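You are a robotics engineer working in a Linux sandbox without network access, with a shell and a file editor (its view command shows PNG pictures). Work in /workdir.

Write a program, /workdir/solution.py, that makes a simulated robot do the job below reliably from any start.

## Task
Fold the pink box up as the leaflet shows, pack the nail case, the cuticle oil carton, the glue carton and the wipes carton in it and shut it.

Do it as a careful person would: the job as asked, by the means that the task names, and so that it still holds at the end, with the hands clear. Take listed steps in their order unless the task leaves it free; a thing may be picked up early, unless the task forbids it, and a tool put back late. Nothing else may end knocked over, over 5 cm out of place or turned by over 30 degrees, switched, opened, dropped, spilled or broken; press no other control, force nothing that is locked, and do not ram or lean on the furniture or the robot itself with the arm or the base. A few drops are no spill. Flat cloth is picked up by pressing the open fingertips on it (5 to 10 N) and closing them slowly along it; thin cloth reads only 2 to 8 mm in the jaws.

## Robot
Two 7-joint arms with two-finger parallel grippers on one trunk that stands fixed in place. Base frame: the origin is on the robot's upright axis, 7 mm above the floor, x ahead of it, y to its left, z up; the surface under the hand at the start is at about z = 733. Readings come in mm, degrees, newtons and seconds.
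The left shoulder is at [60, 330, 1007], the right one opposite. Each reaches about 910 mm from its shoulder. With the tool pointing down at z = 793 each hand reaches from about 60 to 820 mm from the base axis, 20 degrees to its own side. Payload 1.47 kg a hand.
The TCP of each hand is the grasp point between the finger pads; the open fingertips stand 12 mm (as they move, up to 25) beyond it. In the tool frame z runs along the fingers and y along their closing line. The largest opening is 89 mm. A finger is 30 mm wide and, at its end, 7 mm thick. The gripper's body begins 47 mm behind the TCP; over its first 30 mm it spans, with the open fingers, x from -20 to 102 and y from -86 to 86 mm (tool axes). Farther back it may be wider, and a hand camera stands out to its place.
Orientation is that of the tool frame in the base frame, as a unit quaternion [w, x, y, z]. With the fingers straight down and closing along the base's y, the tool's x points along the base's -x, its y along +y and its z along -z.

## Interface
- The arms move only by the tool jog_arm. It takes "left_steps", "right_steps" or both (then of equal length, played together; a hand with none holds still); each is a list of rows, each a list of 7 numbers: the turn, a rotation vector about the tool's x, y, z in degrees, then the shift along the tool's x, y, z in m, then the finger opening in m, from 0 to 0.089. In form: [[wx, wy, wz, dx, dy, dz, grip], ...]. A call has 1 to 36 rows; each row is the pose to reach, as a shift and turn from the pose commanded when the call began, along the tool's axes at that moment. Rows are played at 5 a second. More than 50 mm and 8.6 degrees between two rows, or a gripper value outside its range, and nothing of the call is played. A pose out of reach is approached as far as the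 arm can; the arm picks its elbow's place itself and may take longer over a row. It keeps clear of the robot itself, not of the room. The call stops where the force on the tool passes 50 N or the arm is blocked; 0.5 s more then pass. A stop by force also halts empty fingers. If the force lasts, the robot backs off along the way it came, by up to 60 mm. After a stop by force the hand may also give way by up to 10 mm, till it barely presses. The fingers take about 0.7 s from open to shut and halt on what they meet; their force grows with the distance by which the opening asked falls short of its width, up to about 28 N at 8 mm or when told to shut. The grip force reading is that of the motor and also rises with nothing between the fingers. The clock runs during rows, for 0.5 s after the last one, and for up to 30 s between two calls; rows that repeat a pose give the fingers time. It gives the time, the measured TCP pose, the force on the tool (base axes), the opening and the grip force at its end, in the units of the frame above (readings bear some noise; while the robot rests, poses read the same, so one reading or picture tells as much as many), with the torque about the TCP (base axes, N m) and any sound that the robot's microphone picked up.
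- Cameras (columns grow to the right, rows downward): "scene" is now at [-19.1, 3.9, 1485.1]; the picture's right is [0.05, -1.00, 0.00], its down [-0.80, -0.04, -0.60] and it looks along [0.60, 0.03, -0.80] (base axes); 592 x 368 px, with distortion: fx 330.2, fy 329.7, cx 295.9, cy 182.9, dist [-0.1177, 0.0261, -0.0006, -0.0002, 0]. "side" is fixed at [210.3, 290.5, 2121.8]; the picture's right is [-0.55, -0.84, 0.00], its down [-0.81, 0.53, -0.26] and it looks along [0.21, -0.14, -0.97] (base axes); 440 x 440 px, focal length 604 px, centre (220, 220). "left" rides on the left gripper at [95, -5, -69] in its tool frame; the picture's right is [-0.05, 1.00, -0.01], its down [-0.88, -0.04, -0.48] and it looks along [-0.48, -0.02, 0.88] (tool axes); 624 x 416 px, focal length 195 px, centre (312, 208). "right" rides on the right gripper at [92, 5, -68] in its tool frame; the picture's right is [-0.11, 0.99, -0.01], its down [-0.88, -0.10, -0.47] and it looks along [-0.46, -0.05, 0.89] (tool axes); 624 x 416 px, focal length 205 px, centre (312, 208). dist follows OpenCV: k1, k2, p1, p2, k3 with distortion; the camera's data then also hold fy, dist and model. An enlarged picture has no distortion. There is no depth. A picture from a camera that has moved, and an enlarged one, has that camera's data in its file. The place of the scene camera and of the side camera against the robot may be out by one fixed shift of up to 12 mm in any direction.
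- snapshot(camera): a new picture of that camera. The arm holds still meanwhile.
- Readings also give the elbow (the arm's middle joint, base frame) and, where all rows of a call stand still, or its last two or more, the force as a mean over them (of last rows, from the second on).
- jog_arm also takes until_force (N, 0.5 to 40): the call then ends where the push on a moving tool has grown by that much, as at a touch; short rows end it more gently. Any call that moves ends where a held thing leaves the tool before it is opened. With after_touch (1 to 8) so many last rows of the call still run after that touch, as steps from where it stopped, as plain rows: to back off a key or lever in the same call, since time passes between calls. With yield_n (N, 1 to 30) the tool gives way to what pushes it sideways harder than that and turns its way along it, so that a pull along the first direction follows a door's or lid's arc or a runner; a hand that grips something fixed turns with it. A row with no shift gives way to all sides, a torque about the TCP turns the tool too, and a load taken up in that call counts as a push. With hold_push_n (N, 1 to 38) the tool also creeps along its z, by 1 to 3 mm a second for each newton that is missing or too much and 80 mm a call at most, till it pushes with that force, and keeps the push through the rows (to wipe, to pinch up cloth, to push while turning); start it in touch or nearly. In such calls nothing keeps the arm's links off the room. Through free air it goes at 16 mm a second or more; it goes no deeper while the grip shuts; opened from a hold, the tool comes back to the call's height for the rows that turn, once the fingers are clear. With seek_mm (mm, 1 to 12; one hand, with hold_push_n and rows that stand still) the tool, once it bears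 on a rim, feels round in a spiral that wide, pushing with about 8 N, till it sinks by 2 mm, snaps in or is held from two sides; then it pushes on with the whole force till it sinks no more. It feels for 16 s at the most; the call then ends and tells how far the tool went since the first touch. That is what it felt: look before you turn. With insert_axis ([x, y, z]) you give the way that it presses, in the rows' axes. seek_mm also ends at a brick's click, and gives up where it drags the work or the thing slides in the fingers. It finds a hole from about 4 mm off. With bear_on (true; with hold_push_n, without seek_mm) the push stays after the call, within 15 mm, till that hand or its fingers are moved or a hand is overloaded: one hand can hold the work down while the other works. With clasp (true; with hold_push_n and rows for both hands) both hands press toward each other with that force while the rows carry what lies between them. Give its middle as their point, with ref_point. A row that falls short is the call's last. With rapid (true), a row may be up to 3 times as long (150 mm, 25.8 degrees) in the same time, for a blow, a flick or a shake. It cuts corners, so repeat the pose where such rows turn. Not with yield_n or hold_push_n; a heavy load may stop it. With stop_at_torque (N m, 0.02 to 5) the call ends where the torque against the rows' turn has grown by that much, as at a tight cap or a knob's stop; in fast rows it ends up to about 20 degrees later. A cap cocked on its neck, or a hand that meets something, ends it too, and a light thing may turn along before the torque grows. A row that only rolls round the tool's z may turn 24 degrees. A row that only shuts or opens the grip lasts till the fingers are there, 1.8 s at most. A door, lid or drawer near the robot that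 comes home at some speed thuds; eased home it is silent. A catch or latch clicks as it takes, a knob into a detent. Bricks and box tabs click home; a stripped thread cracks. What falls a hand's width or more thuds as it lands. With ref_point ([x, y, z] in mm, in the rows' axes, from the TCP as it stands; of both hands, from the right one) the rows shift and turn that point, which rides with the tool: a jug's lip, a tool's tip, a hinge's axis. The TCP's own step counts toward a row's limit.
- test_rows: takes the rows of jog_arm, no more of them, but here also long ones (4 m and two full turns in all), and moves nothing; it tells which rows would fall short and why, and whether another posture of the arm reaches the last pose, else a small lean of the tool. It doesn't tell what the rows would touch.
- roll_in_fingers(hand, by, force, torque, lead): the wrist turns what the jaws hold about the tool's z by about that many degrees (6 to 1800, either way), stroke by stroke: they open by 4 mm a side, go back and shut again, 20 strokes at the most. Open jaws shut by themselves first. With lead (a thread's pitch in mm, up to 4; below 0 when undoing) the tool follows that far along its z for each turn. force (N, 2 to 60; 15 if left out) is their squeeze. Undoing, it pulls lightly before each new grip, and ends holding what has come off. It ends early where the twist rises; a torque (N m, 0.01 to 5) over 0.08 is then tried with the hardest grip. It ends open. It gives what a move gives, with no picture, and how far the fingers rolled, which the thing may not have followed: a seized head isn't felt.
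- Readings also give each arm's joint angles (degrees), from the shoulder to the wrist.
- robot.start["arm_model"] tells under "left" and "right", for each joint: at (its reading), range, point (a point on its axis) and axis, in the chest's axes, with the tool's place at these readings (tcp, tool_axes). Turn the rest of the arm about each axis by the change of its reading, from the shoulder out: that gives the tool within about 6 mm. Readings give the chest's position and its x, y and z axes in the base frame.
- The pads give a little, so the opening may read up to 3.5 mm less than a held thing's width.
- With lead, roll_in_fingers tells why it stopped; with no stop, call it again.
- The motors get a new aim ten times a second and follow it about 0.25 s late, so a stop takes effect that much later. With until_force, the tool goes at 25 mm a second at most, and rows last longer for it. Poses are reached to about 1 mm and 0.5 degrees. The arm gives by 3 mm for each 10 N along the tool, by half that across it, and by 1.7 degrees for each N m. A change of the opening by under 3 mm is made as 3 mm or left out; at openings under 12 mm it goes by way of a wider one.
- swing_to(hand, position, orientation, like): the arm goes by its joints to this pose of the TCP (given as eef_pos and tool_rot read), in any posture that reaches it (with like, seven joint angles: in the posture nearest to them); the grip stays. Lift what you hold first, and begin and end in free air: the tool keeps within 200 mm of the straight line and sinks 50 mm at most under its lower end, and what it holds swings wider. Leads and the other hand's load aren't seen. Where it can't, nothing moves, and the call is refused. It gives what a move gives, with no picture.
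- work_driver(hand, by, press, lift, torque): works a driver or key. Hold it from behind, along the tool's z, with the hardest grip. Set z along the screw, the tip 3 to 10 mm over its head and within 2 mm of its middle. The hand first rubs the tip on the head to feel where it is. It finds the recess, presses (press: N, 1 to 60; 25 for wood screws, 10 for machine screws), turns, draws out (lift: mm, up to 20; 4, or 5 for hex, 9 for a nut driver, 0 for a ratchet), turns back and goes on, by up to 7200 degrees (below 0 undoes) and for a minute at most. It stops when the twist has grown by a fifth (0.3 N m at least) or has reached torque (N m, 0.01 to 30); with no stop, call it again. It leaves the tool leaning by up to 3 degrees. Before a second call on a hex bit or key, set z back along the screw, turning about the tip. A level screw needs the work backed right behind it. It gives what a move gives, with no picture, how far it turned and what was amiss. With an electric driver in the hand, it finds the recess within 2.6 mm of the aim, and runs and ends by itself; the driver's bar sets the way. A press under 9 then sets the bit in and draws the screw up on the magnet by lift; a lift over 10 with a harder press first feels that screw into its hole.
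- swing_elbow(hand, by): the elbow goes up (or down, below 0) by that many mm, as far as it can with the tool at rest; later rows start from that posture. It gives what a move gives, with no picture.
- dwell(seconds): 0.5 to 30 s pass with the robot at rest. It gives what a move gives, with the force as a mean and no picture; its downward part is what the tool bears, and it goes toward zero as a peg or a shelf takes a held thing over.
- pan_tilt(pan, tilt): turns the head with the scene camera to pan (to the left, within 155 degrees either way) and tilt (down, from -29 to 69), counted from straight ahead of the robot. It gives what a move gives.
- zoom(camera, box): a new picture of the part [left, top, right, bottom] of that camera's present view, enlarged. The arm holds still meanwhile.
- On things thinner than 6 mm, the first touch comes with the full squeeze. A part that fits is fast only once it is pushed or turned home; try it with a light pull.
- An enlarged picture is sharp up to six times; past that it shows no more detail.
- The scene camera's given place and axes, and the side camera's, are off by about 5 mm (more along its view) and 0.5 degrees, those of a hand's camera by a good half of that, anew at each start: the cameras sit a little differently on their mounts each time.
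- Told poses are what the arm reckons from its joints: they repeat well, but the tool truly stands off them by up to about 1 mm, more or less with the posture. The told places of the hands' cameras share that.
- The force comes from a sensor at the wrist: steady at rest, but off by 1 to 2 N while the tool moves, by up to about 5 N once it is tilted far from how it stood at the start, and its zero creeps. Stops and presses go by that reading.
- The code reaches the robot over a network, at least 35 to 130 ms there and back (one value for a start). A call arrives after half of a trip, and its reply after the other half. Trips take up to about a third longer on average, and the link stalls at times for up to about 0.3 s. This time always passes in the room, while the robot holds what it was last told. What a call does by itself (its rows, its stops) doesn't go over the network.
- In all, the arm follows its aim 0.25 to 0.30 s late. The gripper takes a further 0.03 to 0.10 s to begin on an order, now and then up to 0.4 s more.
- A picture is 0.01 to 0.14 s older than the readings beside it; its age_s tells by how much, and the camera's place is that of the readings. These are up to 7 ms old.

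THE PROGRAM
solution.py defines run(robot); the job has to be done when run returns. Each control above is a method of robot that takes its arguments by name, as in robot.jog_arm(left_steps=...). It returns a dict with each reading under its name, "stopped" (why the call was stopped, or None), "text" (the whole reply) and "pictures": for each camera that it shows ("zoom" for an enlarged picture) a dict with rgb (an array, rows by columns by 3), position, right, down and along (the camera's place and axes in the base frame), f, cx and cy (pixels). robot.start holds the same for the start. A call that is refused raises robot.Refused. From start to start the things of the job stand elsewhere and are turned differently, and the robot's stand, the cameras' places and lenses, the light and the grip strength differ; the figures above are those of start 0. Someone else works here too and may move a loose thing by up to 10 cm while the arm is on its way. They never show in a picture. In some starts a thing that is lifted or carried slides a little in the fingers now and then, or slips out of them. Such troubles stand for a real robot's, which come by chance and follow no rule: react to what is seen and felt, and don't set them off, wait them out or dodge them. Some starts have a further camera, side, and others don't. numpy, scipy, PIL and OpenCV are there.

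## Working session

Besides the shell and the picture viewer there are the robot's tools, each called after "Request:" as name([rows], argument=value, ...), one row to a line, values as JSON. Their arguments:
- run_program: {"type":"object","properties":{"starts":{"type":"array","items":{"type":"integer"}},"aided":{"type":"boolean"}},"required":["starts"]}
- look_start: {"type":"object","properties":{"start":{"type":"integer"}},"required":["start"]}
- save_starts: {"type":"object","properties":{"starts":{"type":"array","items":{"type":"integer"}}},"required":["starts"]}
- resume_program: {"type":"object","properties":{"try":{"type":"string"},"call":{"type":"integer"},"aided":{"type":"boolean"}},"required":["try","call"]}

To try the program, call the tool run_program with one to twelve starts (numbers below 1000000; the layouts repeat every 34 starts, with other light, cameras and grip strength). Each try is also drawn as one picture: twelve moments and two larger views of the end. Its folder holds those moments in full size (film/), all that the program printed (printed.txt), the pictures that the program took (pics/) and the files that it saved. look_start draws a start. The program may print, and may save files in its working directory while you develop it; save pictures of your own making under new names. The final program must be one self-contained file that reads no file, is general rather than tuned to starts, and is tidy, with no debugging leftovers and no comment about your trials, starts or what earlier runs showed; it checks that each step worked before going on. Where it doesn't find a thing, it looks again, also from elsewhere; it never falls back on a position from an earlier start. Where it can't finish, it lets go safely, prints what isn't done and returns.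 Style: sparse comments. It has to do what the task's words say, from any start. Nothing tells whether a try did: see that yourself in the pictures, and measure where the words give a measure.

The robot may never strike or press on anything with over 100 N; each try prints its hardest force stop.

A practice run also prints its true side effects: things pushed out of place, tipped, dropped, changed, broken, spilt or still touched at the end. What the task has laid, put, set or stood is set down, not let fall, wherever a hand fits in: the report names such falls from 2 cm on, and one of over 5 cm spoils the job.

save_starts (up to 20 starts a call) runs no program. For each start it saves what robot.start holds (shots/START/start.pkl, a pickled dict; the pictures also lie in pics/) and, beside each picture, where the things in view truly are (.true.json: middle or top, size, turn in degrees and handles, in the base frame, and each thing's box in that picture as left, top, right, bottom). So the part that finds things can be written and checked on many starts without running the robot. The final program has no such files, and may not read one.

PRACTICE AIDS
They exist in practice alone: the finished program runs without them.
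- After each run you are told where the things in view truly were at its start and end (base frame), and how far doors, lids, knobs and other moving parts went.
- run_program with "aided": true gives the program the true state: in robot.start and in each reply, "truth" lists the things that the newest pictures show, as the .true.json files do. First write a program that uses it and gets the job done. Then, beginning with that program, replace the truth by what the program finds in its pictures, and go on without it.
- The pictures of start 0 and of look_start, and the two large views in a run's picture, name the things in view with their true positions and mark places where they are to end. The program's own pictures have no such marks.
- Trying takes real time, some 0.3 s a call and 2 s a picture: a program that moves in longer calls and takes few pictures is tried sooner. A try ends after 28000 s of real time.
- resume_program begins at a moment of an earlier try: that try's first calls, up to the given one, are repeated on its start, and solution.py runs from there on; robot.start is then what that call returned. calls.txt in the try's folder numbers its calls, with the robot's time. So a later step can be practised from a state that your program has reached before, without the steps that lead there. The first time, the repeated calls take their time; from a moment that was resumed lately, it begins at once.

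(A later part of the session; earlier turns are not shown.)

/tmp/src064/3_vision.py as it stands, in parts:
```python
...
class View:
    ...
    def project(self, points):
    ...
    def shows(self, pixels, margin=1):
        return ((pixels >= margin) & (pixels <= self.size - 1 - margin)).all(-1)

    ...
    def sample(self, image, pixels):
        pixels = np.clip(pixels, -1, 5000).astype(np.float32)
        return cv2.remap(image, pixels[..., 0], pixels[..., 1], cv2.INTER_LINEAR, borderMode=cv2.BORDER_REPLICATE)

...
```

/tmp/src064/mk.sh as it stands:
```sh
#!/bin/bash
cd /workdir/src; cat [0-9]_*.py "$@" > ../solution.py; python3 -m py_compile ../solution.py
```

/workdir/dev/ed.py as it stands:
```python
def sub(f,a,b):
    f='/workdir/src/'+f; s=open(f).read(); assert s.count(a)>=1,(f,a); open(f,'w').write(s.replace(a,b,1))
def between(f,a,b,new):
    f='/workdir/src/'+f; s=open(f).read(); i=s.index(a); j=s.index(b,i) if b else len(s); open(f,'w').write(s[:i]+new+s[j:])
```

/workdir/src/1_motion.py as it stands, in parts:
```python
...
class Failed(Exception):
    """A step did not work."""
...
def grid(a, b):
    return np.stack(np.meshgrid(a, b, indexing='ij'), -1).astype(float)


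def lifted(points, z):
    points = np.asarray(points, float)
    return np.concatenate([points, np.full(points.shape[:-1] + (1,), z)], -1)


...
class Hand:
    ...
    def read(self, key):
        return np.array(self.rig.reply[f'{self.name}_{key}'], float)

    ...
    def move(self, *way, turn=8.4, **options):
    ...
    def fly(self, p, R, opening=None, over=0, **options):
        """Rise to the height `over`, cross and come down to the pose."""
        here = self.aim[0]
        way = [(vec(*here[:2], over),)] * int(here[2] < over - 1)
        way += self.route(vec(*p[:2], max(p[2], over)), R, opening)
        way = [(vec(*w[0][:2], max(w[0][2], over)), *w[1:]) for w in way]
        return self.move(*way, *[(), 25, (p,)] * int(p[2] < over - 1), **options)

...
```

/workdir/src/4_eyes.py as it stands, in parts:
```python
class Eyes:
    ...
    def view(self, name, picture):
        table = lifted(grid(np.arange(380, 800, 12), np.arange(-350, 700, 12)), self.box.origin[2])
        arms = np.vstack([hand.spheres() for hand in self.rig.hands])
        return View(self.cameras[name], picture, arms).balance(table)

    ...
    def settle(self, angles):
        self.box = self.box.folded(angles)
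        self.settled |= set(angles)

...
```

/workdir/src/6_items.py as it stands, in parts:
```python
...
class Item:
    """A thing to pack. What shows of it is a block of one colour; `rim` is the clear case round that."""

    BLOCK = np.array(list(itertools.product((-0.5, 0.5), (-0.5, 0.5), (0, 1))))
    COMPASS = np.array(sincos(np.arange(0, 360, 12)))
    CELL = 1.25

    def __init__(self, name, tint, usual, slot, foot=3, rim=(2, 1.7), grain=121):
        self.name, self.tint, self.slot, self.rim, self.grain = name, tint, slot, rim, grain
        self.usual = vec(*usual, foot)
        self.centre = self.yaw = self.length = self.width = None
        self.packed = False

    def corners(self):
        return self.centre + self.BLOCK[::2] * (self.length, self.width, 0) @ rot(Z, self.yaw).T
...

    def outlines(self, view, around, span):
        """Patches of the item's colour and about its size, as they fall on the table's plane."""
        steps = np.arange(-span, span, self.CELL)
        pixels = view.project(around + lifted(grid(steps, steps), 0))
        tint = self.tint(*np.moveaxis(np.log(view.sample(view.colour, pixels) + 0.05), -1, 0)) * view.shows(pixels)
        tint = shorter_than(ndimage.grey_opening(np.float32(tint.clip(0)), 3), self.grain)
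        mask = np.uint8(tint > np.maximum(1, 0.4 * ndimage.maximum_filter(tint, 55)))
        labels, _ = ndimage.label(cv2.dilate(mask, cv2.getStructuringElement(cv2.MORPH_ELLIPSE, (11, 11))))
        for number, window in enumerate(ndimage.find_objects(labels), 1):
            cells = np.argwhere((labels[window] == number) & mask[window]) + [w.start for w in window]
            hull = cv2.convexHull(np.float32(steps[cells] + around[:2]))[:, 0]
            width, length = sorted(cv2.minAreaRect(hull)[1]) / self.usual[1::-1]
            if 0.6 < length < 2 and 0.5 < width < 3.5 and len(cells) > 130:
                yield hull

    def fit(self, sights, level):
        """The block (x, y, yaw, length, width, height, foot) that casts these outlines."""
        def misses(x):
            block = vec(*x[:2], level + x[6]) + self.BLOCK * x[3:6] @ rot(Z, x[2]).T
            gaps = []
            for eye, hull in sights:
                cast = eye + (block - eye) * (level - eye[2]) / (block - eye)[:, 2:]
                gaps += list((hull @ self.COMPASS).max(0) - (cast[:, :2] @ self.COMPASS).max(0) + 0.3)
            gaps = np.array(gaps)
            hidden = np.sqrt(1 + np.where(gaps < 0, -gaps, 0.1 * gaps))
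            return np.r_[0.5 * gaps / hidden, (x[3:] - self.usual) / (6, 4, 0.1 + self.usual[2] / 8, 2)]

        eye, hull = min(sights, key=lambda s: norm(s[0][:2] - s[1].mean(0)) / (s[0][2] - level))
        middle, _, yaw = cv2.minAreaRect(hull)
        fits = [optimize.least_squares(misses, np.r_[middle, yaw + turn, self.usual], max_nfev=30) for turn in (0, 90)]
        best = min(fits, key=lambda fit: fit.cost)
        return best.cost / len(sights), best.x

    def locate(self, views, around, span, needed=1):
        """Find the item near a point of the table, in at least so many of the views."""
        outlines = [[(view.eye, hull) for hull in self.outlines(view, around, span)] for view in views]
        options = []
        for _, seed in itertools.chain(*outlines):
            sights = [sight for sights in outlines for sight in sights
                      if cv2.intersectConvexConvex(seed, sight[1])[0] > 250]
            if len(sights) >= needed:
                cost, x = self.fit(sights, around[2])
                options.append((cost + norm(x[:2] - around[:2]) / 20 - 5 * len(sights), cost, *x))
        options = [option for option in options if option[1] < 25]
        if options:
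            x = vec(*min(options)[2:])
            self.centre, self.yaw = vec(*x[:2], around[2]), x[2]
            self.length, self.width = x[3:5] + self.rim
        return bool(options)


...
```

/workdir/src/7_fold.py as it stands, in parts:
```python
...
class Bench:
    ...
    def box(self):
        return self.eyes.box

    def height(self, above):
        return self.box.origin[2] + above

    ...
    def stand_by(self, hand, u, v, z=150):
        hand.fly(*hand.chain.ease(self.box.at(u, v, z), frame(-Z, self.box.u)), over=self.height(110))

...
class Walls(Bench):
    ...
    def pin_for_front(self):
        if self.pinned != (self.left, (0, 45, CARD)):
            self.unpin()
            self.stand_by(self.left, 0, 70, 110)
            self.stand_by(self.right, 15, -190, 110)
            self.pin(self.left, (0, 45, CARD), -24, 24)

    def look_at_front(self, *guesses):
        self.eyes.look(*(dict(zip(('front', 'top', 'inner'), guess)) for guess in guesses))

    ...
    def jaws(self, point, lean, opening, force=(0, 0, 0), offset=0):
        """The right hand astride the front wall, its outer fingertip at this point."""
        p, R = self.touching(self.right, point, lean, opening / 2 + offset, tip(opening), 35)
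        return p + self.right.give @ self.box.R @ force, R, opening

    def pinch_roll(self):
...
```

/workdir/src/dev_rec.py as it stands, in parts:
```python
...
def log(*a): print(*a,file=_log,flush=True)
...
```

View /workdir/v/m92.png

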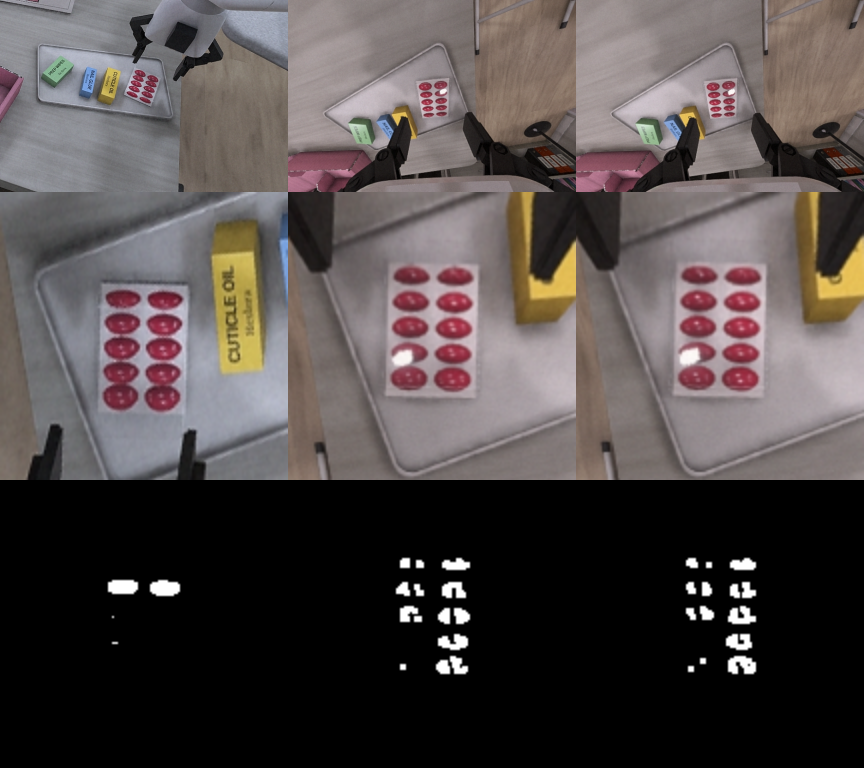

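```bash
cd /workdir && cp src_bak_071/6_items.py src/6_items.py && python3 - <<'E'
exec(open('dev/ed.py').read())
between('6_items.py',"    def outlines(self","    def fit(self",'''    def outlines(self, view, around, span):
        """Patches of the item's colour and about its size, as they fall on the table's plane, for each cut."""
        steps = np.arange(-span, span, self.CELL)
        pixels = view.project(around + lifted(grid(steps, steps), 0))
        tint = self.tint(*np.moveaxis(np.log(view.sample(view.colour, pixels) + 0.05), -1, 0)) * view.shows(pixels)
        tint = ndimage.white_tophat(ndimage.grey_opening(tint.clip(0), 3), self.grain)
        for cut in self.CUTS:
            mask = np.uint8(tint > np.maximum(1, cut * ndimage.maximum_filter(tint, 75)))
            labels, _ = ndimage.label(cv2.dilate(mask, cv2.getStructuringElement(cv2.MORPH_ELLIPSE, (11, 11))))
            for number, window in enumerate(ndimage.find_objects(labels), 1):
                cells = np.argwhere((labels[window] == number) & mask[window]) + [w.start for w in window]
                hull = cv2.convexHull(np.float32(steps[cells] + around[:2]))[:, 0]
                width, length = sorted(cv2.minAreaRect(hull)[1]) / self.usual[1::-1]
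                if 0.6 < length < 2 and 0.5 < width < 3.5 and len(cells) > 130:
                    yield cut, view.eye, hull

''')
between('6_items.py',"        outlines = [[(view.eye","            if len(sights) >= needed",'''        outlines = [outline for view in views for outline in self.outlines(view, around, span)]
        options = []
        for cut, _, seed in outlines:
            sights = [(eye, hull) for other, eye, hull in outlines
                      if other == cut and cv2.intersectConvexConvex(seed, hull)[0] > 250]
''')
sub('6_items.py',"/ 20 - 5 * len(sights), cost","/ 20 - 5 * len(sights) + 30 * cut, cost")
sub('6_items.py',"    CELL = 1.25\n","    CELL, CUTS = 1.25, (0.4, 0.6)\n")
E
timeout 560 python3 dev/ti3.py ncgw 068 070 071 072
```

```text
cuti tray 2 61/64 [ 0.3  0.  -0.1 -0.5 -0.1  3.6] [0.7 0.9 0.7 0.9 0.7 3.7] maxcost 23 false []
     068_start61 288 None
     072_start45 278 None
     072_start95 300 None
cuti tray 3 96/96 [ 0.2 -0.1 -0.2 -0.3 -0.4  1.9] [0.5 0.9 0.7 0.6 0.7 0.7] maxcost 5 false []
cuti box 2 38/38 [ 0.4  0.1 -0.2 -1.1  0.6  2.2] [0.6 0.7 0.4 0.9 0.5 1.1] maxcost 5 false [12, 16, 18]
cuti box 3 2/2 [-0.4  0.1 -1.1 -0.6 -1.2  7.3] [0.2 0.1 0.2 0.6 0.4 1.1] maxcost 8 false []
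glue tray 2 87/91 [ 0.2  0.2 -0.  -0.   0.2  2.7] [0.7 0.8 0.8 0.9 0.7 3.4] maxcost 22 false []
     068_start61 311 [  8.1  -2.9  -0.  -17.8  -0.6   8.4]
     070_start50 296 [-2.8 -5.4 -1.3  0.4  0.4 18.4]
     071_start40 265 None
     072_start95 323 [  8.5  -2.7   0.3 -18.8   0.2   9. ]
glue tray 3 98/98 [ 0.2  0.  -0.1  0.5  0.2  2. ] [0.6 0.9 0.5 0.6 0.6 0.6] maxcost 7 false []
glue box 2 72/72 [ 0.3  0.1  0.1 -1.4  0.4  1.6] [0.7 0.7 0.6 1.1 0.4 1.1] maxcost 10 false []
nail tray 2 42/42 [ 0.4  0.2 -0.   0.2 -0.1  4. ] [0.6 0.8 0.6 1.  0.9 2.1] maxcost 10 false []
nail tray 3 82/82 [ 0.4  0.2  0.1 -0.1 -0.5  2.8] [0.7 0.8 0.5 1.1 1.2 0.9] maxcost 6 false []
nail box 2 71/76 [ 0.2  0.2  0.1 -0.2  0.3  2.8] [0.6 0.7 0.8 0.8 1.  1.1] maxcost 7 false [18, 18, 19, 20, 20, 21, 21, 24]
     071_start54 315 [ 6.1  1.2  2.  10.2  0.2  7.8]
     071_start54 325 [ 5.9  0.9  1.6 10.1 -0.2 11.7]
     071_start54 347 [ 5.4  0.7  1.1 10.3 -0.6  6.9]
     071_start54 357 [ 5.   0.1  0.4  9.8 -1.   6.4]
     071_start54 389 [5.9 1.3 2.1 9.9 0.3 7.6]
nail box 3 14/14 [-0.5 -0.5  0.   0.3 -1.2  4.2] [0.4 0.4 0.6 0.3 0.6 3.3] maxcost 16 false []
wipe tray 2 74/74 [ 0.2  0.   0.  -0.5 -0.1  2.9] [0.8 0.9 0.8 1.1 0.8 3. ] maxcost 22 false [22]
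wipe tray 3 92/92 [-0.   0.1 -0.1 -0.5 -0.4  2.9] [0.7 0.8 0.5 1.1 0.8 1.8] maxcost 10 false []
wipe box 2 36/36 [ 0.1  0.  -0.4 -4.2  0.   3.4] [0.6 0.8 0.6 1.5 0.3 1.3] maxcost 6 false []
```

```bash
cd /workdir && python3 - <<'E'
exec(open('dev/ed.py').read())
between('7_fold.py',"        hand.move(3, (p,), (), (None, None, gap + 20), (), 15, (p + 55 * Z,))",None,'''        hand.move(3, (p,), ())
        if gap < 11.5:
            hand.move(4, (p - 3 * Z - 22 * hand.give @ Z,), ())
            hand.move(6, (hand.pos - Z,), ())
        hand.move((None, None, gap + 20), (), 15, (p + 55 * Z,))
        if gap >= 11.5:
            raise Failed('the inner wall does not go down')

    def roll_over(self):
        """Pinch the inner wall down over the ears, and press it until its tabs click into the base."""
        hand, home, sprung = self.right, (89.5, 82, 97), ((60, 70, 60), (51, 54, 26))
        self.pin_for_front()
        if self.rig.clicks < 2:
            self.pinch_roll()
        for u, force in ((0, 15), (-45, 22), (45, 22)):
            if self.rig.clicks < 2:
                p, R, _ = self.jaws((u, -86, 51), 0, 0)
                hand.fly(p + 10 * Z, R, 0, over=self.height(100))
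                hand.move(4, (p,), (p - force * hand.give @ Z,), (), (), 10, (p,), (p + 30 * Z,))
        self.stand_by(hand, 0, -170)
        self.look_at_front(home, *sprung)
        if self.rig.clicks < 2:
            raise Failed('the tabs have not clicked into their slots')
        self.eyes.settle({**dict(zip(('front', 'top', 'inner'), home)), ('ear', -1, -1): 90, ('ear', 1, -1): 90})
''')
E
grep -n "clicks" src/*.py; sed -n '/== roll_over/,/== raise_lid/p' runs/072_start67/log.txt; sed -n '/== roll_over/,/== raise_lid/p' runs/070_start41/log.txt; grep -h "heard" runs/0[3-6]*/log.txt 2>/dev/null | cut -c1-100 | sort | uniq -c | sort -rn | head
```

```text
src/1_motion.py:306:        self.clicks = 0
src/1_motion.py:316:        self.clicks += ''.join(re.findall('heard:.*', self.reply['text'])).count('click')
src/7_fold.py:400:        if self.rig.clicks < 2:
src/7_fold.py:403:            if self.rig.clicks < 2:
src/7_fold.py:409:        if self.rig.clicks < 2:
== roll_over #152 t263
 look#162 [-0.7  0.7 -0.4] 0.0 moved 1 sup 0.63 cpu 0.7 FW=84/90 WT=77/82 IW=96/97
!! Trouble: it stands at 84 degrees
 look#173 [-0.5  1.3 -0.4] -0.0 moved 0 sup 0.69 cpu 0.3 RFE=85/90 WT=74/82
 look#179 [-0.5  1.4 -0.4] -0.1 moved 0 sup 0.67 cpu 0.7 WT=79/82
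!! Trouble: it stands at 84 degrees
 look#194 [-0.3  1.2 -0.4] -0.0 moved 0 sup 0.67 cpu 0.3 WT=73/82
 look#200 [-0.7  1.8 -0.4] -0.1 moved 1 sup 0.60 cpu 0.7 WT=78/82
 look#204 [-0.6  1.4 -0.4] -0.1 moved 0 sup 0.64 cpu 0.7 FW=89/90 WT=68/82
== raise_lid #204 t328 445 286 9
== roll_over #166 t280
!! Trouble: the inner wall does not go down
 look#186 [-0.1  0.5  0.5] -0.0 moved 1 sup 0.79 cpu 0.2 WT=38/53
 look#191 [-0.1  0.7  0.5] -0.0 moved 0 sup 0.72 cpu 0.6 WT=54/53 IW=29/4
 look#203 [-0.   1.1  0.5] 0.1 moved 2 sup 0.69 cpu 0.6 FW=89/90 WT=73/81 IW=95/98
== raise_lid #203 t345 623 209 19
      1 top z51.6 g0.0 17.0 rF[-0.2 -0.2 15. ] | 536 103 735 6 0 WT=84 IW=95 heard: click, click
      1 done rF[ 0.  -0.1  0.2] | 534 107 735 5 0 LB=60 BW=0 LID=-0 heard: click, click
```

```bash
cd /workdir && python3 - <<'E'
exec(open('dev/ed.py').read())
sub('7_fold.py',"""        if self.rig.clicks < 2:
            raise Failed('the tabs""","""        if self.rig.clicks < 2 and (self.retries < 3 or self.box.angles['front'] < 80):
            raise Failed('the tabs""")
E
rm -rf runs/0[0-5]*/pics; src/mk.sh dev_rec.py
```

```text
(no output)
```

Request:
run_program(starts=[93,92,90,95,71,72,73,75], aided=true)

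```text
start 93: the program ran to its end; ended at 654 s after 417 calls; force stops 0; side effects: none; picture: runs/073_start93/film.png
truly, at the start (base frame, mm): pink box middle [544.0, 410.0, 733.0], turned -8.0 degrees; nail case middle [692.0, 55.0, 745.0], turned 180.0 degrees; pink box inside top [545.0, 412.0, 735.0], turned -8.0 degrees; cuticle oil carton middle [647.0, -7.0, 748.0], turned -64.0 degrees; glue carton middle [587.0, -26.0, 746.0], turned -134.0 degrees; wipes carton middle [528.0, -84.0, 745.0], turned 122.0 degrees; order tray middle [621.0, -4.0, 736.0], turned -147.0 degrees; pink box left front ear middle [418.0, 309.0, 733.0], turned to -0.0 degrees (shut 90.0, open 0.0); pink box inner wall middle [520.0, 242.0, 733.0], turned to 0.0 degrees (shut 90.0, open 0.0); pink box wall top middle [524.0, 268.0, 733.0], turned to -0.0 degrees (shut 90.0, open 0.0); pink box front wall middle [528.0, 295.0, 733.0], turned to -0.0 degrees (shut 90.0, open 0.0); pink box left side middle [435.0, 426.0, 733.0], turned to 0.0 degrees (shut 90.0, open 0.0); pink box right front ear middle [637.0, 278.0, 733.0], turned to -0.0 degrees (shut 90.0, open 0.0); pink box left back ear middle [451.0, 540.0, 733.0], turned to 0.0 degrees (shut 90.0, open 0.0)
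truly, at the end (base frame, mm): pink box middle [526.0, 223.0, 733.0], turned -1.0 degrees; nail case middle [492.0, 257.0, 744.0], turned 179.0 degrees; pink box inside top [526.0, 225.0, 735.0], turned -1.0 degrees; cuticle oil carton middle [501.0, 184.0, 747.0], turned 179.0 degrees; glue carton middle [561.0, 270.0, 745.0], turned 179.0 degrees; wipes carton middle [564.0, 221.0, 744.0], turned 179.0 degrees; pink box lid middle [526.0, 230.0, 783.0], turned to 91.8 degrees (shut 90.0, open 0.0); pink box right back ear middle [588.0, 310.0, 758.0], turned to 89.4 degrees (shut 90.0, open 0.0); pink box back wall middle [528.0, 316.0, 757.0], turned to 87.3 degrees (shut 90.0, open 0.0); pink box right lid wing middle [609.0, 225.0, 764.0], turned to 88.6 degrees (shut 90.0, open 0.0); pink box left back ear middle [468.0, 313.0, 757.0], turned to 89.4 degrees (shut 90.0, open 0.0); pink box right side middle [613.0, 221.0, 757.0], turned to 89.4 degrees (shut 90.0, open 0.0); pink box left lid wing middle [444.0, 229.0, 764.0], turned to 90.2 degrees (shut 90.0, open 0.0); pink box wall top middle [524.0, 135.0, 782.0], turned to 81.7 degrees (shut 90.0, open 0.0); pink box left side middle [439.0, 225.0, 757.0], turned to 89.8 degrees (shut 90.0, open 0.0); pink box lid flap middle [524.0, 143.0, 764.0], turned to 86.5 degrees (shut 90.0, open 0.0)
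truly, parts that move: pink box left front ear turns from 90 (shut) to 0 (open) degrees: -0 at the start, -45.2 to 160.1 on the way, 89.6 at the end; pink box inner wall turns from 90 (shut) to 0 (open) degrees: 0 at the start, 0 to 109.8 on the way, 98.6 at the end; pink box wall top turns from 90 (shut) to 0 (open) degrees: -0 at the start, -0.1 to 91.7 on the way, 81.7 at the end; pink box front wall turns from 90 (shut) to 0 (open) degrees: -0 at the start, -0.2 to 90.5 on the way, 89.5 at the end; pink box left side turns from 90 (shut) to 0 (open) degrees: 0 at the start, 0 to 150.8 on the way, 89.8 at the end; pink box right front ear turns from 90 (shut) to 0 (open) degrees: -0 at the start, -44.6 to 159.8 on the way, 89.6 at the end; pink box left back ear turns from 90 (shut) to 0 (open) degrees: 0 at the start, -45.1 to 159.2 on the way, 89.4 at the end; pink box right side turns from 90 (shut) to 0 (open) degrees: 0 at the start, 0 to 150.9 on the way, 89.4 at the end

start 92: the program ran to its end; ended at 693 s after 435 calls; force stops 0; side effects: none; picture: runs/073_start92/film.png
truly, at the start (base frame, mm): pink box middle [473.0, 345.0, 735.0], turned 25.0 degrees; nail case middle [707.0, -89.0, 746.0], turned 88.0 degrees; pink box inside top [472.0, 347.0, 736.0], turned 25.0 degrees; cuticle oil carton middle [666.0, -29.0, 749.0], turned -175.0 degrees; glue carton middle [655.0, 10.0, 747.0], turned -172.0 degrees; wipes carton middle [651.0, 74.0, 746.0], turned -15.0 degrees; pink box back wall middle [424.0, 450.0, 735.0], turned to -0.0 degrees (shut 90.0, open 0.0); pink box right back ear middle [524.0, 496.0, 735.0], turned to 0.0 degrees (shut 90.0, open 0.0); pink box right side middle [573.0, 392.0, 735.0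], turned to 0.0 degrees (shut 90.0, open 0.0); pink box left back ear middle [324.0, 403.0, 735.0], turned to 0.0 degrees (shut 90.0, open 0.0); pink box lid middle [377.0, 550.0, 735.0], turned to -0.0 degrees (shut 90.0, open 0.0); pink box right lid wing middle [467.0, 596.0, 735.0], turned to 0.0 degrees (shut 90.0, open 0.0); pink box left side middle [372.0, 299.0, 735.0], turned to 0.0 degrees (shut 90.0, open 0.0); pink box front wall middle [521.0, 240.0, 735.0], turned to -0.0 degrees (shut 90.0, open 0.0); pink box left lid wing middle [285.0, 511.0, 735.0], turned to 0.0 degrees (shut 90.0, open 0.0); pink box right front ear middle [622.0, 285.0, 735.0], turned to -0.0 degrees (shut 90.0, open 0.0)
truly, at the end (base frame, mm): pink box middle [499.0, 223.0, 735.0], turned -5.0 degrees; nail case middle [467.0, 259.0, 745.0], turned 176.0 degrees; pink box inside top [500.0, 225.0, 736.0], turned -5.0 degrees; cuticle oil carton middle [473.0, 181.0, 748.0], turned 175.0 degrees; glue carton middle [537.0, 266.0, 746.0], turned 176.0 degrees; wipes carton middle [537.0, 218.0, 745.0], turned -5.0 degrees; pink box lid middle [500.0, 230.0, 784.0], turned to 92.1 degrees (shut 90.0, open 0.0); pink box right back ear middle [566.0, 306.0, 759.0], turned to 89.4 degrees (shut 90.0, open 0.0); pink box back wall middle [507.0, 315.0, 759.0], turned to 87.3 degrees (shut 90.0, open 0.0); pink box right lid wing middle [582.0, 220.0, 765.0], turned to 88.7 degrees (shut 90.0, open 0.0); pink box left back ear middle [447.0, 316.0, 759.0], turned to 89.4 degrees (shut 90.0, open 0.0); pink box right side middle [586.0, 216.0, 759.0], turned to 90.1 degrees (shut 90.0, open 0.0); pink box left lid wing middle [417.0, 233.0, 765.0], turned to 87.8 degrees (shut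 90.0, open 0.0); pink box wall top middle [492.0, 135.0, 783.0], turned to 89.2 degrees (shut 90.0, open 0.0); pink box left side middle [413.0, 230.0, 759.0], turned to 89.9 degrees (shut 90.0, open 0.0); pink box lid flap middle [493.0, 142.0, 765.0], turned to 86.1 degrees (shut 90.0, open 0.0)
truly, parts that move: pink box back wall turns from 90 (shut) to 0 (open) degrees: -0 at the start, -0 to 89.1 on the way, 87.3 at the end; pink box right back ear turns from 90 (shut) to 0 (open) degrees: 0 at the start, -49.9 to 160.6 on the way, 89.4 at the end; pink box right side turns from 90 (shut) to 0 (open) degrees: 0 at the start, 0 to 152.3 on the way, 90.1 at the end; pink box left back ear turns from 90 (shut) to 0 (open) degrees: 0 at the start, -42.4 to 158.5 on the way, 89.4 at the end; pink box lid turns from 90 (shut) to 0 (open) degrees: -0 at the start, -1.3 to 92.2 on the way, 92.1 at the end; pink box right lid wing turns from 90 (shut) to 0 (open) degrees: 0 at the start, -0.2 to 158.5 on the way, 88.7 at the end; pink box left side turns from 90 (shut) to 0 (open) degrees: 0 at the start, 0 to 150.1 on the way, 89.9 at the end; pink box front wall turns from 90 (shut) to 0 (open) degrees: -0 at the start, -0.2 to 90.6 on the way, 89.5 at the end

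start 90: the program ran to its end; ended at 707 s after 445 calls; force stops 0; side effects: none; picture: runs/073_start90/film.png
truly, at the start (base frame, mm): pink box middle [513.0, 364.0, 740.0], turned -17.0 degrees; nail case middle [617.0, -36.0, 751.0], turned -26.0 degrees; pink box inside top [514.0, 366.0, 741.0], turned -17.0 degrees; cuticle oil carton middle [572.0, 9.0, 755.0], turned 73.0 degrees; glue carton middle [520.0, 44.0, 752.0], turned -147.0 degrees; wipes carton middle [447.0, 68.0, 751.0], turned -124.0 degrees; pink box left front ear middle [374.0, 283.0, 740.0], turned to -0.0 degrees (shut 90.0, open 0.0); pink box front wall middle [480.0, 253.0, 740.0], turned to -0.0 degrees (shut 90.0, open 0.0); pink box wall top middle [472.0, 227.0, 740.0], turned to -0.0 degrees (shut 90.0, open 0.0); pink box left side middle [407.0, 396.0, 740.0], turned to 0.0 degrees (shut 90.0, open 0.0); pink box inner wall middle [465.0, 201.0, 740.0], turned to 0.0 degrees (shut 90.0, open 0.0); order tray middle [545.0, 22.0, 743.0], turned 151.0 degrees; pink box right front ear middle [586.0, 220.0, 740.0], turned to -0.0 degrees (shut 90.0, open 0.0); pink box left back ear middle [440.0, 506.0, 740.0], turned to 0.0 degrees (shut 90.0, open 0.0); pink box right side middle [619.0, 333.0, 740.0], turned to 0.0 degrees (shut 90.0, open 0.0); pink box back wall middle [546.0, 475.0, 740.0], turned to -0.0 degrees (shut 90.0, open 0.0)
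truly, at the end (base frame, mm): pink box middle [441.0, 280.0, 740.0], turned 3.0 degrees; nail case middle [405.0, 311.0, 750.0], turned 3.0 degrees; pink box inside top [441.0, 281.0, 741.0], turned 3.0 degrees; cuticle oil carton middle [419.0, 238.0, 754.0], turned 3.0 degrees; glue carton middle [474.0, 326.0, 751.0], turned -177.0 degrees; wipes carton middle [476.0, 280.0, 750.0], turned 3.0 degrees; pink box right lid wing middle [522.0, 288.0, 772.0], turned to 91.5 degrees (shut 90.0, open 0.0); pink box lid middle [440.0, 287.0, 790.0], turned to 91.2 degrees (shut 90.0, open 0.0); pink box right side middle [528.0, 284.0, 764.0], turned to 89.0 degrees (shut 90.0, open 0.0); pink box right back ear middle [496.0, 371.0, 764.0], turned to 89.4 degrees (shut 90.0, open 0.0); pink box wall top middle [446.0, 191.0, 788.0], turned to 82.8 degrees (shut 90.0, open 0.0); pink box back wall middle [436.0, 372.0, 764.0], turned to 87.2 degrees (shut 90.0, open 0.0); pink box right front ear middle [503.0, 194.0, 765.0], turned to 89.6 degrees (shut 90.0, open 0.0); pink box lid flap middle [445.0, 199.0, 773.0], turned to 87.6 degrees (shut 90.0, open 0.0); pink box inner wall middle [445.0, 195.0, 765.0], turned to 96.9 degrees (shut 90.0, open 0.0); pink box front wall middle [446.0, 188.0, 764.0], turned to 89.5 degrees (shut 90.0, open 0.0)
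truly, parts that move: pink box left front ear turns from 90 (shut) to 0 (open) degrees: -0 at the start, -48.2 to 160.6 on the way, 89.6 at the end; pink box front wall turns from 90 (shut) to 0 (open) degrees: -0 at the start, -0.1 to 90.5 on the way, 89.5 at the end; pink box wall top turns from 90 (shut) to 0 (open) degrees: -0 at the start, -0.1 to 94.6 on the way, 82.8 at the end; pink box left side turns from 90 (shut) to 0 (open) degrees: 0 at the start, 0 to 151.6 on the way, 90 at the end; pink box inner wall turns from 90 (shut) to 0 (open) degrees: 0 at the start, 0 to 109 on the way, 96.9 at the end; pink box right front ear turns from 90 (shut) to 0 (open) degrees: -0 at the start, -41.9 to 160.4 on the way, 89.6 at the end; pink box left back ear turns from 90 (shut) to 0 (open) degrees: 0 at the start, -48.1 to 159.1 on the way, 89.4 at the end; pink box right side turns from 90 (shut) to 0 (open) degrees: 0 at the start, 0 to 150.2 on the way, 89 at the end

start 95: the program ran to its end; ended at 653 s after 416 calls; force stops 0; side effects: none; picture: runs/073_start95/film.png
truly, at the start (base frame, mm): pink box middle [508.0, 245.0, 751.0], turned -152.0 degrees; nail case middle [466.0, -192.0, 763.0], turned 128.0 degrees; pink box inside top [509.0, 243.0, 753.0], turned -152.0 degrees; cuticle oil carton middle [540.0, -179.0, 766.0], turned 85.0 degrees; glue carton middle [593.0, -220.0, 764.0], turned 57.0 degrees; wipes carton middle [672.0, -194.0, 763.0], turned 75.0 degrees; order tray middle [561.0, -195.0, 754.0], turned -7.0 degrees; pink box right side middle [410.0, 193.0, 751.0], turned to 0.0 degrees (shut 90.0, open 0.0); pink box right back ear middle [464.0, 91.0, 751.0], turned to 0.0 degrees (shut 90.0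, open 0.0); pink box back wall middle [562.0, 142.0, 751.0], turned to -0.0 degrees (shut 90.0, open 0.0); pink box right lid wing middle [525.0, -5.0, 751.0], turned to 0.0 degrees (shut 90.0, open 0.0); pink box right front ear middle [356.0, 298.0, 751.0], turned to -0.0 degrees (shut 90.0, open 0.0); pink box lid middle [613.0, 44.0, 751.0], turned to 0.0 degrees (shut 90.0, open 0.0); pink box front wall middle [455.0, 347.0, 751.0], turned to -0.0 degrees (shut 90.0, open 0.0); pink box left side middle [606.0, 296.0, 751.0], turned to 0.0 degrees (shut 90.0, open 0.0); pink box left back ear middle [660.0, 193.0, 751.0], turned to 0.0 degrees (shut 90.0, open 0.0)
truly, at the end (base frame, mm): pink box middle [454.0, 147.0, 751.0], turned -19.0 degrees; nail case middle [433.0, 189.0, 762.0], turned 161.0 degrees; pink box inside top [455.0, 148.0, 753.0], turned -19.0 degrees; cuticle oil carton middle [418.0, 117.0, 765.0], turned -19.0 degrees; glue carton middle [503.0, 178.0, 763.0], turned -19.0 degrees; wipes carton middle [489.0, 133.0, 762.0], turned -19.0 degrees; pink box back wall middle [485.0, 234.0, 775.0], turned to 87.3 degrees (shut 90.0, open 0.0); order tray middle [561.0, -195.0, 754.0], turned -7.0 degrees; pink box left back ear middle [427.0, 250.0, 775.0], turned to 89.4 degrees (shut 90.0, open 0.0); pink box lid middle [457.0, 153.0, 800.0], turned to 92.1 degrees (shut 90.0, open 0.0); pink box right lid wing middle [534.0, 123.0, 781.0], turned to 88.4 degrees (shut 90.0, open 0.0); pink box right side middle [536.0, 118.0, 775.0], turned to 90.2 degrees (shut 90.0, open 0.0); pink box left lid wing middle [378.0, 177.0, 781.0], turned to 90.6 degrees (shut 90.0, open 0.0); pink box right front ear middle [480.0, 44.0, 775.0], turned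 to 89.6 degrees (shut 90.0, open 0.0); pink box wall top middle [426.0, 63.0, 800.0], turned to 83.7 degrees (shut 90.0, open 0.0); pink box left side middle [373.0, 175.0, 775.0], turned to 89.8 degrees (shut 90.0, open 0.0)
truly, parts that move: pink box right side turns from 90 (shut) to 0 (open) degrees: 0 at the start, 0 to 152.5 on the way, 90.2 at the end; pink box right back ear turns from 90 (shut) to 0 (open) degrees: 0 at the start, -50.7 to 159.4 on the way, 89.4 at the end; pink box back wall turns from 90 (shut) to 0 (open) degrees: -0 at the start, -0 to 89.9 on the way, 87.3 at the end; pink box right lid wing turns from 90 (shut) to 0 (open) degrees: 0 at the start, 0 to 159.9 on the way, 88.4 at the end; pink box right front ear turns from 90 (shut) to 0 (open) degrees: -0 at the start, -50.8 to 159.7 on the way, 89.6 at the end; pink box lid turns from 90 (shut) to 0 (open) degrees: 0 at the start, -1.3 to 92.1 on the way, 92.1 at the end; pink box front wall turns from 90 (shut) to 0 (open) degrees: -0 at the start, -0.3 to 90.5 on the way, 89.5 at the end; pink box left side turns from 90 (shut) to 0 (open) degrees: 0 at the start, 0 to 150.8 on the way, 89.8 at the end

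start 71: the program ran to its end; ended at 647 s after 404 calls; force stops 0; side effects: none; picture: runs/073_start71/film.png
truly, at the start (base frame, mm): pink box middle [567.0, 3.0, 732.0], turned -4.0 degrees; nail case middle [728.0, -397.0, 743.0], turned -41.0 degrees; pink box inside top [567.0, 5.0, 733.0], turned -4.0 degrees; cuticle oil carton middle [671.0, -362.0, 746.0], turned -106.0 degrees; glue carton middle [646.0, -311.0, 743.0], turned -102.0 degrees; wipes carton middle [603.0, -270.0, 743.0], turned 76.0 degrees; pink box left side middle [456.0, 11.0, 732.0], turned to 0.0 degrees (shut 90.0, open 0.0); pink box left back ear middle [465.0, 126.0, 732.0], turned to 0.0 degrees (shut 90.0, open 0.0); pink box back wall middle [575.0, 119.0, 732.0], turned to -0.0 degrees (shut 90.0, open 0.0); pink box left front ear middle [448.0, -106.0, 732.0], turned to -0.0 degrees (shut 90.0, open 0.0); pink box front wall middle [558.0, -112.0, 732.0], turned to -0.0 degrees (shut 90.0, open 0.0); pink box wall top middle [557.0, -140.0, 732.0], turned to -0.0 degrees (shut 90.0, open 0.0); pink box right side middle [677.0, -5.0, 732.0], turned to 0.0 degrees (shut 90.0, open 0.0); pink box inner wall middle [555.0, -167.0, 732.0], turned to 0.0 degrees (shut 90.0, open 0.0); pink box right back ear middle [685.0, 110.0, 732.0], turned to 0.0 degrees (shut 90.0, open 0.0); pink box left lid wing middle [483.0, 239.0, 732.0], turned to 0.0 degrees (shut 90.0, open 0.0)
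truly, at the end (base frame, mm): pink box middle [551.0, 61.0, 732.0], turned -4.0 degrees; nail case middle [520.0, 97.0, 742.0], turned -5.0 degrees; pink box inside top [551.0, 63.0, 733.0], turned -4.0 degrees; cuticle oil carton middle [526.0, 22.0, 745.0], turned 175.0 degrees; glue carton middle [590.0, 103.0, 742.0], turned 175.0 degrees; wipes carton middle [590.0, 57.0, 742.0], turned -5.0 degrees; pink box wall top middle [544.0, -27.0, 780.0], turned to 80.6 degrees (shut 90.0, open 0.0); pink box lid flap middle [545.0, -19.0, 763.0], turned to 87.3 degrees (shut 90.0, open 0.0); pink box front wall middle [544.0, -30.0, 756.0], turned to 89.5 degrees (shut 90.0, open 0.0); pink box inner wall middle [545.0, -24.0, 757.0], turned to 98.8 degrees (shut 90.0, open 0.0); pink box right front ear middle [601.0, -31.0, 756.0], turned to 89.6 degrees (shut 90.0, open 0.0); pink box left front ear middle [487.0, -23.0, 756.0], turned to 89.6 degrees (shut 90.0, open 0.0); pink box back wall middle [558.0, 154.0, 756.0], turned to 87.3 degrees (shut 90.0, open 0.0); pink box left back ear middle [499.0, 154.0, 756.0], turned to 89.4 degrees (shut 90.0, open 0.0); pink box right back ear middle [617.0, 145.0, 756.0], turned to 89.4 degrees (shut 90.0, open 0.0); pink box lid middle [552.0, 68.0, 781.0], turned to 91.8 degrees (shut 90.0, open 0.0)
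truly, parts that move: pink box left side turns from 90 (shut) to 0 (open) degrees: 0 at the start, 0 to 150.6 on the way, 89.8 at the end; pink box left back ear turns from 90 (shut) to 0 (open) degrees: 0 at the start, -44.5 to 160.2 on the way, 89.4 at the end; pink box back wall turns from 90 (shut) to 0 (open) degrees: -0 at the start, -0 to 88.9 on the way, 87.3 at the end; pink box left front ear turns from 90 (shut) to 0 (open) degrees: -0 at the start, -44.5 to 161.6 on the way, 89.6 at the end; pink box front wall turns from 90 (shut) to 0 (open) degrees: -0 at the start, -0.5 to 90.5 on the way, 89.5 at the end; pink box wall top turns from 90 (shut) to 0 (open) degrees: -0 at the start, -0 to 96.6 on the way, 80.6 at the end; pink box right side turns from 90 (shut) to 0 (open) degrees: 0 at the start, 0 to 152 on the way, 90 at the end; pink box inner wall turns from 90 (shut) to 0 (open) degrees: 0 at the start, -0.1 to 109.9 on the way, 98.8 at the end

start 72: the program ran to its end; ended at 633 s after 403 calls; force stops 0; side effects: none; picture: runs/073_start72/film.png
truly, at the start (base frame, mm): pink box middle [566.0, 308.0, 743.0], turned 55.0 degrees; nail case middle [549.0, -70.0, 755.0], turned -124.0 degrees; pink box inside top [565.0, 309.0, 744.0], turned 55.0 degrees; cuticle oil carton middle [611.0, -43.0, 757.0], turned -61.0 degrees; glue carton middle [693.0, -38.0, 755.0], turned 64.0 degrees; wipes carton middle [747.0, -31.0, 755.0], turned -106.0 degrees; pink box left back ear middle [409.0, 283.0, 743.0], turned to 0.0 degrees (shut 90.0, open 0.0); pink box left side middle [503.0, 217.0, 743.0], turned to 0.0 degrees (shut 90.0, open 0.0); pink box back wall middle [471.0, 374.0, 743.0], turned to -0.0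 degrees (shut 90.0, open 0.0); pink box left lid wing middle [320.0, 356.0, 743.0], turned to 0.0 degrees (shut 90.0, open 0.0); pink box lid middle [380.0, 437.0, 743.0], turned to 0.0 degrees (shut 90.0, open 0.0); pink box left front ear middle [599.0, 150.0, 743.0], turned to -0.0 degrees (shut 90.0, open 0.0); pink box right back ear middle [535.0, 464.0, 743.0], turned to 0.0 degrees (shut 90.0, open 0.0); pink box front wall middle [661.0, 242.0, 743.0], turned to -0.0 degrees (shut 90.0, open 0.0); pink box right side middle [629.0, 399.0, 743.0], turned to 0.0 degrees (shut 90.0, open 0.0); pink box right lid wing middle [435.0, 522.0, 743.0], turned to 0.0 degrees (shut 90.0, open 0.0)
truly, at the end (base frame, mm): pink box middle [477.0, 153.0, 743.0], turned 1.0 degrees; nail case middle [441.0, 184.0, 754.0], turned 0.0 degrees; pink box inside top [477.0, 155.0, 744.0], turned 1.0 degrees; cuticle oil carton middle [455.0, 111.0, 756.0], turned 1.0 degrees; glue carton middle [511.0, 200.0, 754.0], turned 1.0 degrees; wipes carton middle [515.0, 151.0, 754.0], turned -179.0 degrees; pink box right back ear middle [535.0, 242.0, 767.0], turned to 89.4 degrees (shut 90.0, open 0.0); pink box back wall middle [476.0, 246.0, 767.0], turned to 87.2 degrees (shut 90.0, open 0.0); pink box lid middle [477.0, 160.0, 793.0], turned to 91.1 degrees (shut 90.0, open 0.0); pink box right lid wing middle [559.0, 158.0, 775.0], turned to 89.3 degrees (shut 90.0, open 0.0); pink box left back ear middle [416.0, 241.0, 767.0], turned to 89.4 degrees (shut 90.0, open 0.0); pink box right side middle [564.0, 154.0, 767.0], turned to 89.0 degrees (shut 90.0, open 0.0); order tray middle [642.0, -49.0, 746.0], turned 12.0 degrees; pink box wall top middle [478.0, 65.0,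 791.0], turned to 80.8 degrees (shut 90.0, open 0.0); box leaflet middle [854.0, 419.0, 874.0], turned -76.0 degrees; pink box left lid wing middle [395.0, 156.0, 775.0], turned to 89.6 degrees (shut 90.0, open 0.0)
truly, parts that move: pink box left back ear turns from 90 (shut) to 0 (open) degrees: 0 at the start, -44.1 to 160.1 on the way, 89.4 at the end; pink box left side turns from 90 (shut) to 0 (open) degrees: 0 at the start, 0 to 150.5 on the way, 89.7 at the end; pink box back wall turns from 90 (shut) to 0 (open) degrees: -0 at the start, -0 to 89.5 on the way, 87.2 at the end; pink box left lid wing turns from 90 (shut) to 0 (open) degrees: 0 at the start, 0 to 158.8 on the way, 89.6 at the end; pink box lid turns from 90 (shut) to 0 (open) degrees: 0 at the start, -1.3 to 91.2 on the way, 91.1 at the end; pink box left front ear turns from 90 (shut) to 0 (open) degrees: -0 at the start, -44.2 to 159.1 on the way, 89.6 at the end; pink box right back ear turns from 90 (shut) to 0 (open) degrees: 0 at the start, -34.5 to 160.2 on the way, 89.4 at the end; pink box front wall turns from 90 (shut) to 0 (open) degrees: -0 at the start, -0.6 to 90.6 on the way, 89.5 at the end

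start 73: the program ran to its end; ended at 655 s after 405 calls; force stops 0; side effects: none; picture: runs/073_start73/film.png
truly, at the start (base frame, mm): pink box middle [580.0, 64.0, 749.0], turned 6.0 degrees; nail case middle [529.0, -317.0, 760.0], turned 173.0 degrees; pink box inside top [580.0, 66.0, 750.0], turned 6.0 degrees; cuticle oil carton middle [594.0, -281.0, 763.0], turned 113.0 degrees; glue carton middle [619.0, -229.0, 761.0], turned -34.0 degrees; wipes carton middle [672.0, -209.0, 760.0], turned -68.0 degrees; pink box left side middle [470.0, 53.0, 749.0], turned to 0.0 degrees (shut 90.0, open 0.0); pink box left front ear middle [481.0, -64.0, 749.0], turned to -0.0 degrees (shut 90.0, open 0.0); pink box left back ear middle [459.0, 168.0, 749.0], turned to 0.0 degrees (shut 90.0, open 0.0); pink box front wall middle [591.0, -51.0, 749.0], turned to -0.0 degrees (shut 90.0, open 0.0); order tray middle [605.0, -265.0, 751.0], turned 25.0 degrees; pink box wall top middle [594.0, -79.0, 749.0], turned to -0.0 degrees (shut 90.0, open 0.0); pink box back wall middle [569.0, 179.0, 749.0], turned to -0.0 degrees (shut 90.0, open 0.0); pink box inner wall middle [596.0, -105.0, 749.0], turned to 0.0 degrees (shut 90.0, open 0.0); pink box right side middle [690.0, 75.0, 749.0], turned to 0.0 degrees (shut 90.0, open 0.0); pink box right front ear middle [701.0, -42.0, 749.0], turned to -0.0 degrees (shut 90.0, open 0.0)
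truly, at the end (base frame, mm): pink box middle [560.0, 56.0, 749.0], turned 0.0 degrees; nail case middle [526.0, 87.0, 760.0], turned -179.0 degrees; pink box inside top [560.0, 57.0, 750.0], turned 0.0 degrees; cuticle oil carton middle [537.0, 14.0, 762.0], turned 180.0 degrees; glue carton middle [594.0, 101.0, 760.0], turned 1.0 degrees; wipes carton middle [597.0, 53.0, 760.0], turned 0.0 degrees; pink box wall top middle [561.0, -33.0, 797.0], turned to 90.6 degrees (shut 90.0, open 0.0); pink box front wall middle [561.0, -36.0, 773.0], turned to 89.5 degrees (shut 90.0, open 0.0); pink box lid flap middle [561.0, -25.0, 776.0], turned to 85.2 degrees (shut 90.0, open 0.0); pink box inner wall middle [561.0, -29.0, 773.0], turned to 89.9 degrees (shut 90.0, open 0.0); pink box left front ear middle [503.0, -33.0, 773.0], turned to 89.6 degrees (shut 90.0, open 0.0); pink box right front ear middle [618.0, -32.0, 773.0], turned to 89.6 degrees (shut 90.0, open 0.0); order tray middle [603.0, -265.0, 751.0], turned 25.0 degrees; pink box back wall middle [560.0, 148.0, 773.0], turned to 87.4 degrees (shut 90.0, open 0.0); pink box right back ear middle [620.0, 144.0, 773.0], turned to 89.4 degrees (shut 90.0, open 0.0); pink box left back ear middle [501.0, 144.0, 773.0], turned to 89.4 degrees (shut 90.0, open 0.0)
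truly, parts that move: pink box left side turns from 90 (shut) to 0 (open) degrees: 0 at the start, 0 to 150.8 on the way, 90 at the end; pink box left front ear turns from 90 (shut) to 0 (open) degrees: -0 at the start, -45.4 to 160.8 on the way, 89.6 at the end; pink box left back ear turns from 90 (shut) to 0 (open) degrees: 0 at the start, -45.4 to 161.5 on the way, 89.4 at the end; pink box front wall turns from 90 (shut) to 0 (open) degrees: -0 at the start, -0.9 to 90.5 on the way, 89.5 at the end; pink box wall top turns from 90 (shut) to 0 (open) degrees: -0 at the start, -0 to 97.2 on the way, 90.6 at the end; pink box back wall turns from 90 (shut) to 0 (open) degrees: -0 at the start, -0 to 89.6 on the way, 87.4 at the end; pink box inner wall turns from 90 (shut) to 0 (open) degrees: 0 at the start, 0 to 109.3 on the way, 89.9 at the end; pink box right side turns from 90 (shut) to 0 (open) degrees: 0 at the start, 0 to 150.1 on the way, 89.3 at the end

start 75: the program ran to its end; ended at 650 s after 406 calls; force stops 0; side effects: none; picture: runs/073_start75/film.png
truly, at the start (base frame, mm): pink box middle [645.0, 252.0, 747.0], turned 14.0 degrees; nail case middle [658.0, -238.0, 758.0], turned -154.0 degrees; pink box inside top [645.0, 253.0, 748.0], turned 14.0 degrees; cuticle oil carton middle [572.0, -133.0, 762.0], turned 45.0 degrees; glue carton middle [641.0, -164.0, 759.0], turned 49.0 degrees; wipes carton middle [559.0, -80.0, 758.0], turned 37.0 degrees; pink box left side middle [538.0, 225.0, 747.0], turned to 0.0 degrees (shut 90.0, open 0.0); pink box left back ear middle [510.0, 337.0, 747.0], turned to 0.0 degrees (shut 90.0, open 0.0); pink box left front ear middle [566.0, 111.0, 747.0], turned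 to 0.0 degrees (shut 90.0, open 0.0); pink box back wall middle [617.0, 364.0, 747.0], turned to -0.0 degrees (shut 90.0, open 0.0); pink box left lid wing middle [491.0, 450.0, 747.0], turned to 0.0 degrees (shut 90.0, open 0.0); pink box front wall middle [673.0, 140.0, 747.0], turned to -0.0 degrees (shut 90.0, open 0.0); pink box wall top middle [680.0, 113.0, 747.0], turned to -0.0 degrees (shut 90.0, open 0.0); order tray middle [610.0, -162.0, 750.0], turned 137.0 degrees; pink box lid middle [590.0, 471.0, 747.0], turned to -0.0 degrees (shut 90.0, open 0.0); pink box inner wall middle [687.0, 87.0, 747.0], turned to 0.0 degrees (shut 90.0, open 0.0)
truly, at the end (base frame, mm): pink box middle [565.0, 125.0, 747.0], turned 17.0 degrees; nail case middle [522.0, 146.0, 757.0], turned 17.0 degrees; pink box inside top [564.0, 126.0, 748.0], turned 17.0 degrees; cuticle oil carton middle [553.0, 78.0, 761.0], turned 17.0 degrees; glue carton middle [583.0, 179.0, 758.0], turned 17.0 degrees; wipes carton middle [600.0, 134.0, 757.0], turned 17.0 degrees; pink box right back ear middle [596.0, 227.0, 771.0], turned to 89.4 degrees (shut 90.0, open 0.0); pink box back wall middle [538.0, 213.0, 771.0], turned to 87.3 degrees (shut 90.0, open 0.0); order tray middle [610.0, -162.0, 750.0], turned 137.0 degrees; pink box lid middle [563.0, 132.0, 796.0], turned to 91.9 degrees (shut 90.0, open 0.0); pink box left back ear middle [482.0, 192.0, 771.0], turned to 89.4 degrees (shut 90.0, open 0.0); pink box wall top middle [591.0, 40.0, 795.0], turned to 90.0 degrees (shut 90.0, open 0.0); pink box right lid wing middle [642.0, 152.0, 778.0], turned to 91.8 degrees (shut 90.0, open 0.0); pink box left front ear middle [536.0, 23.0, 771.0], turned to 89.6 degrees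 (shut 90.0, open 0.0); pink box right side middle [647.0, 150.0, 771.0], turned to 90.0 degrees (shut 90.0, open 0.0); pink box lid flap middle [588.0, 48.0, 778.0], turned to 86.3 degrees (shut 90.0, open 0.0)
truly, parts that move: pink box left side turns from 90 (shut) to 0 (open) degrees: 0 at the start, 0 to 150.8 on the way, 89.9 at the end; pink box left back ear turns from 90 (shut) to 0 (open) degrees: 0 at the start, -45.2 to 160 on the way, 89.4 at the end; pink box left front ear turns from 90 (shut) to 0 (open) degrees: 0 at the start, -45.2 to 160.8 on the way, 89.6 at the end; pink box back wall turns from 90 (shut) to 0 (open) degrees: -0 at the start, -0 to 89.6 on the way, 87.3 at the end; pink box left lid wing turns from 90 (shut) to 0 (open) degrees: 0 at the start, 0 to 167 on the way, 94.6 at the end; pink box front wall turns from 90 (shut) to 0 (open) degrees: -0 at the start, -0.2 to 90.6 on the way, 89.5 at the end; pink box wall top turns from 90 (shut) to 0 (open) degrees: -0 at the start, -0.1 to 90 on the way, 90 at the end; pink box lid turns from 90 (shut) to 0 (open) degrees: -0 at the start, -1.3 to 91.9 on the way, 91.9 at the end
```

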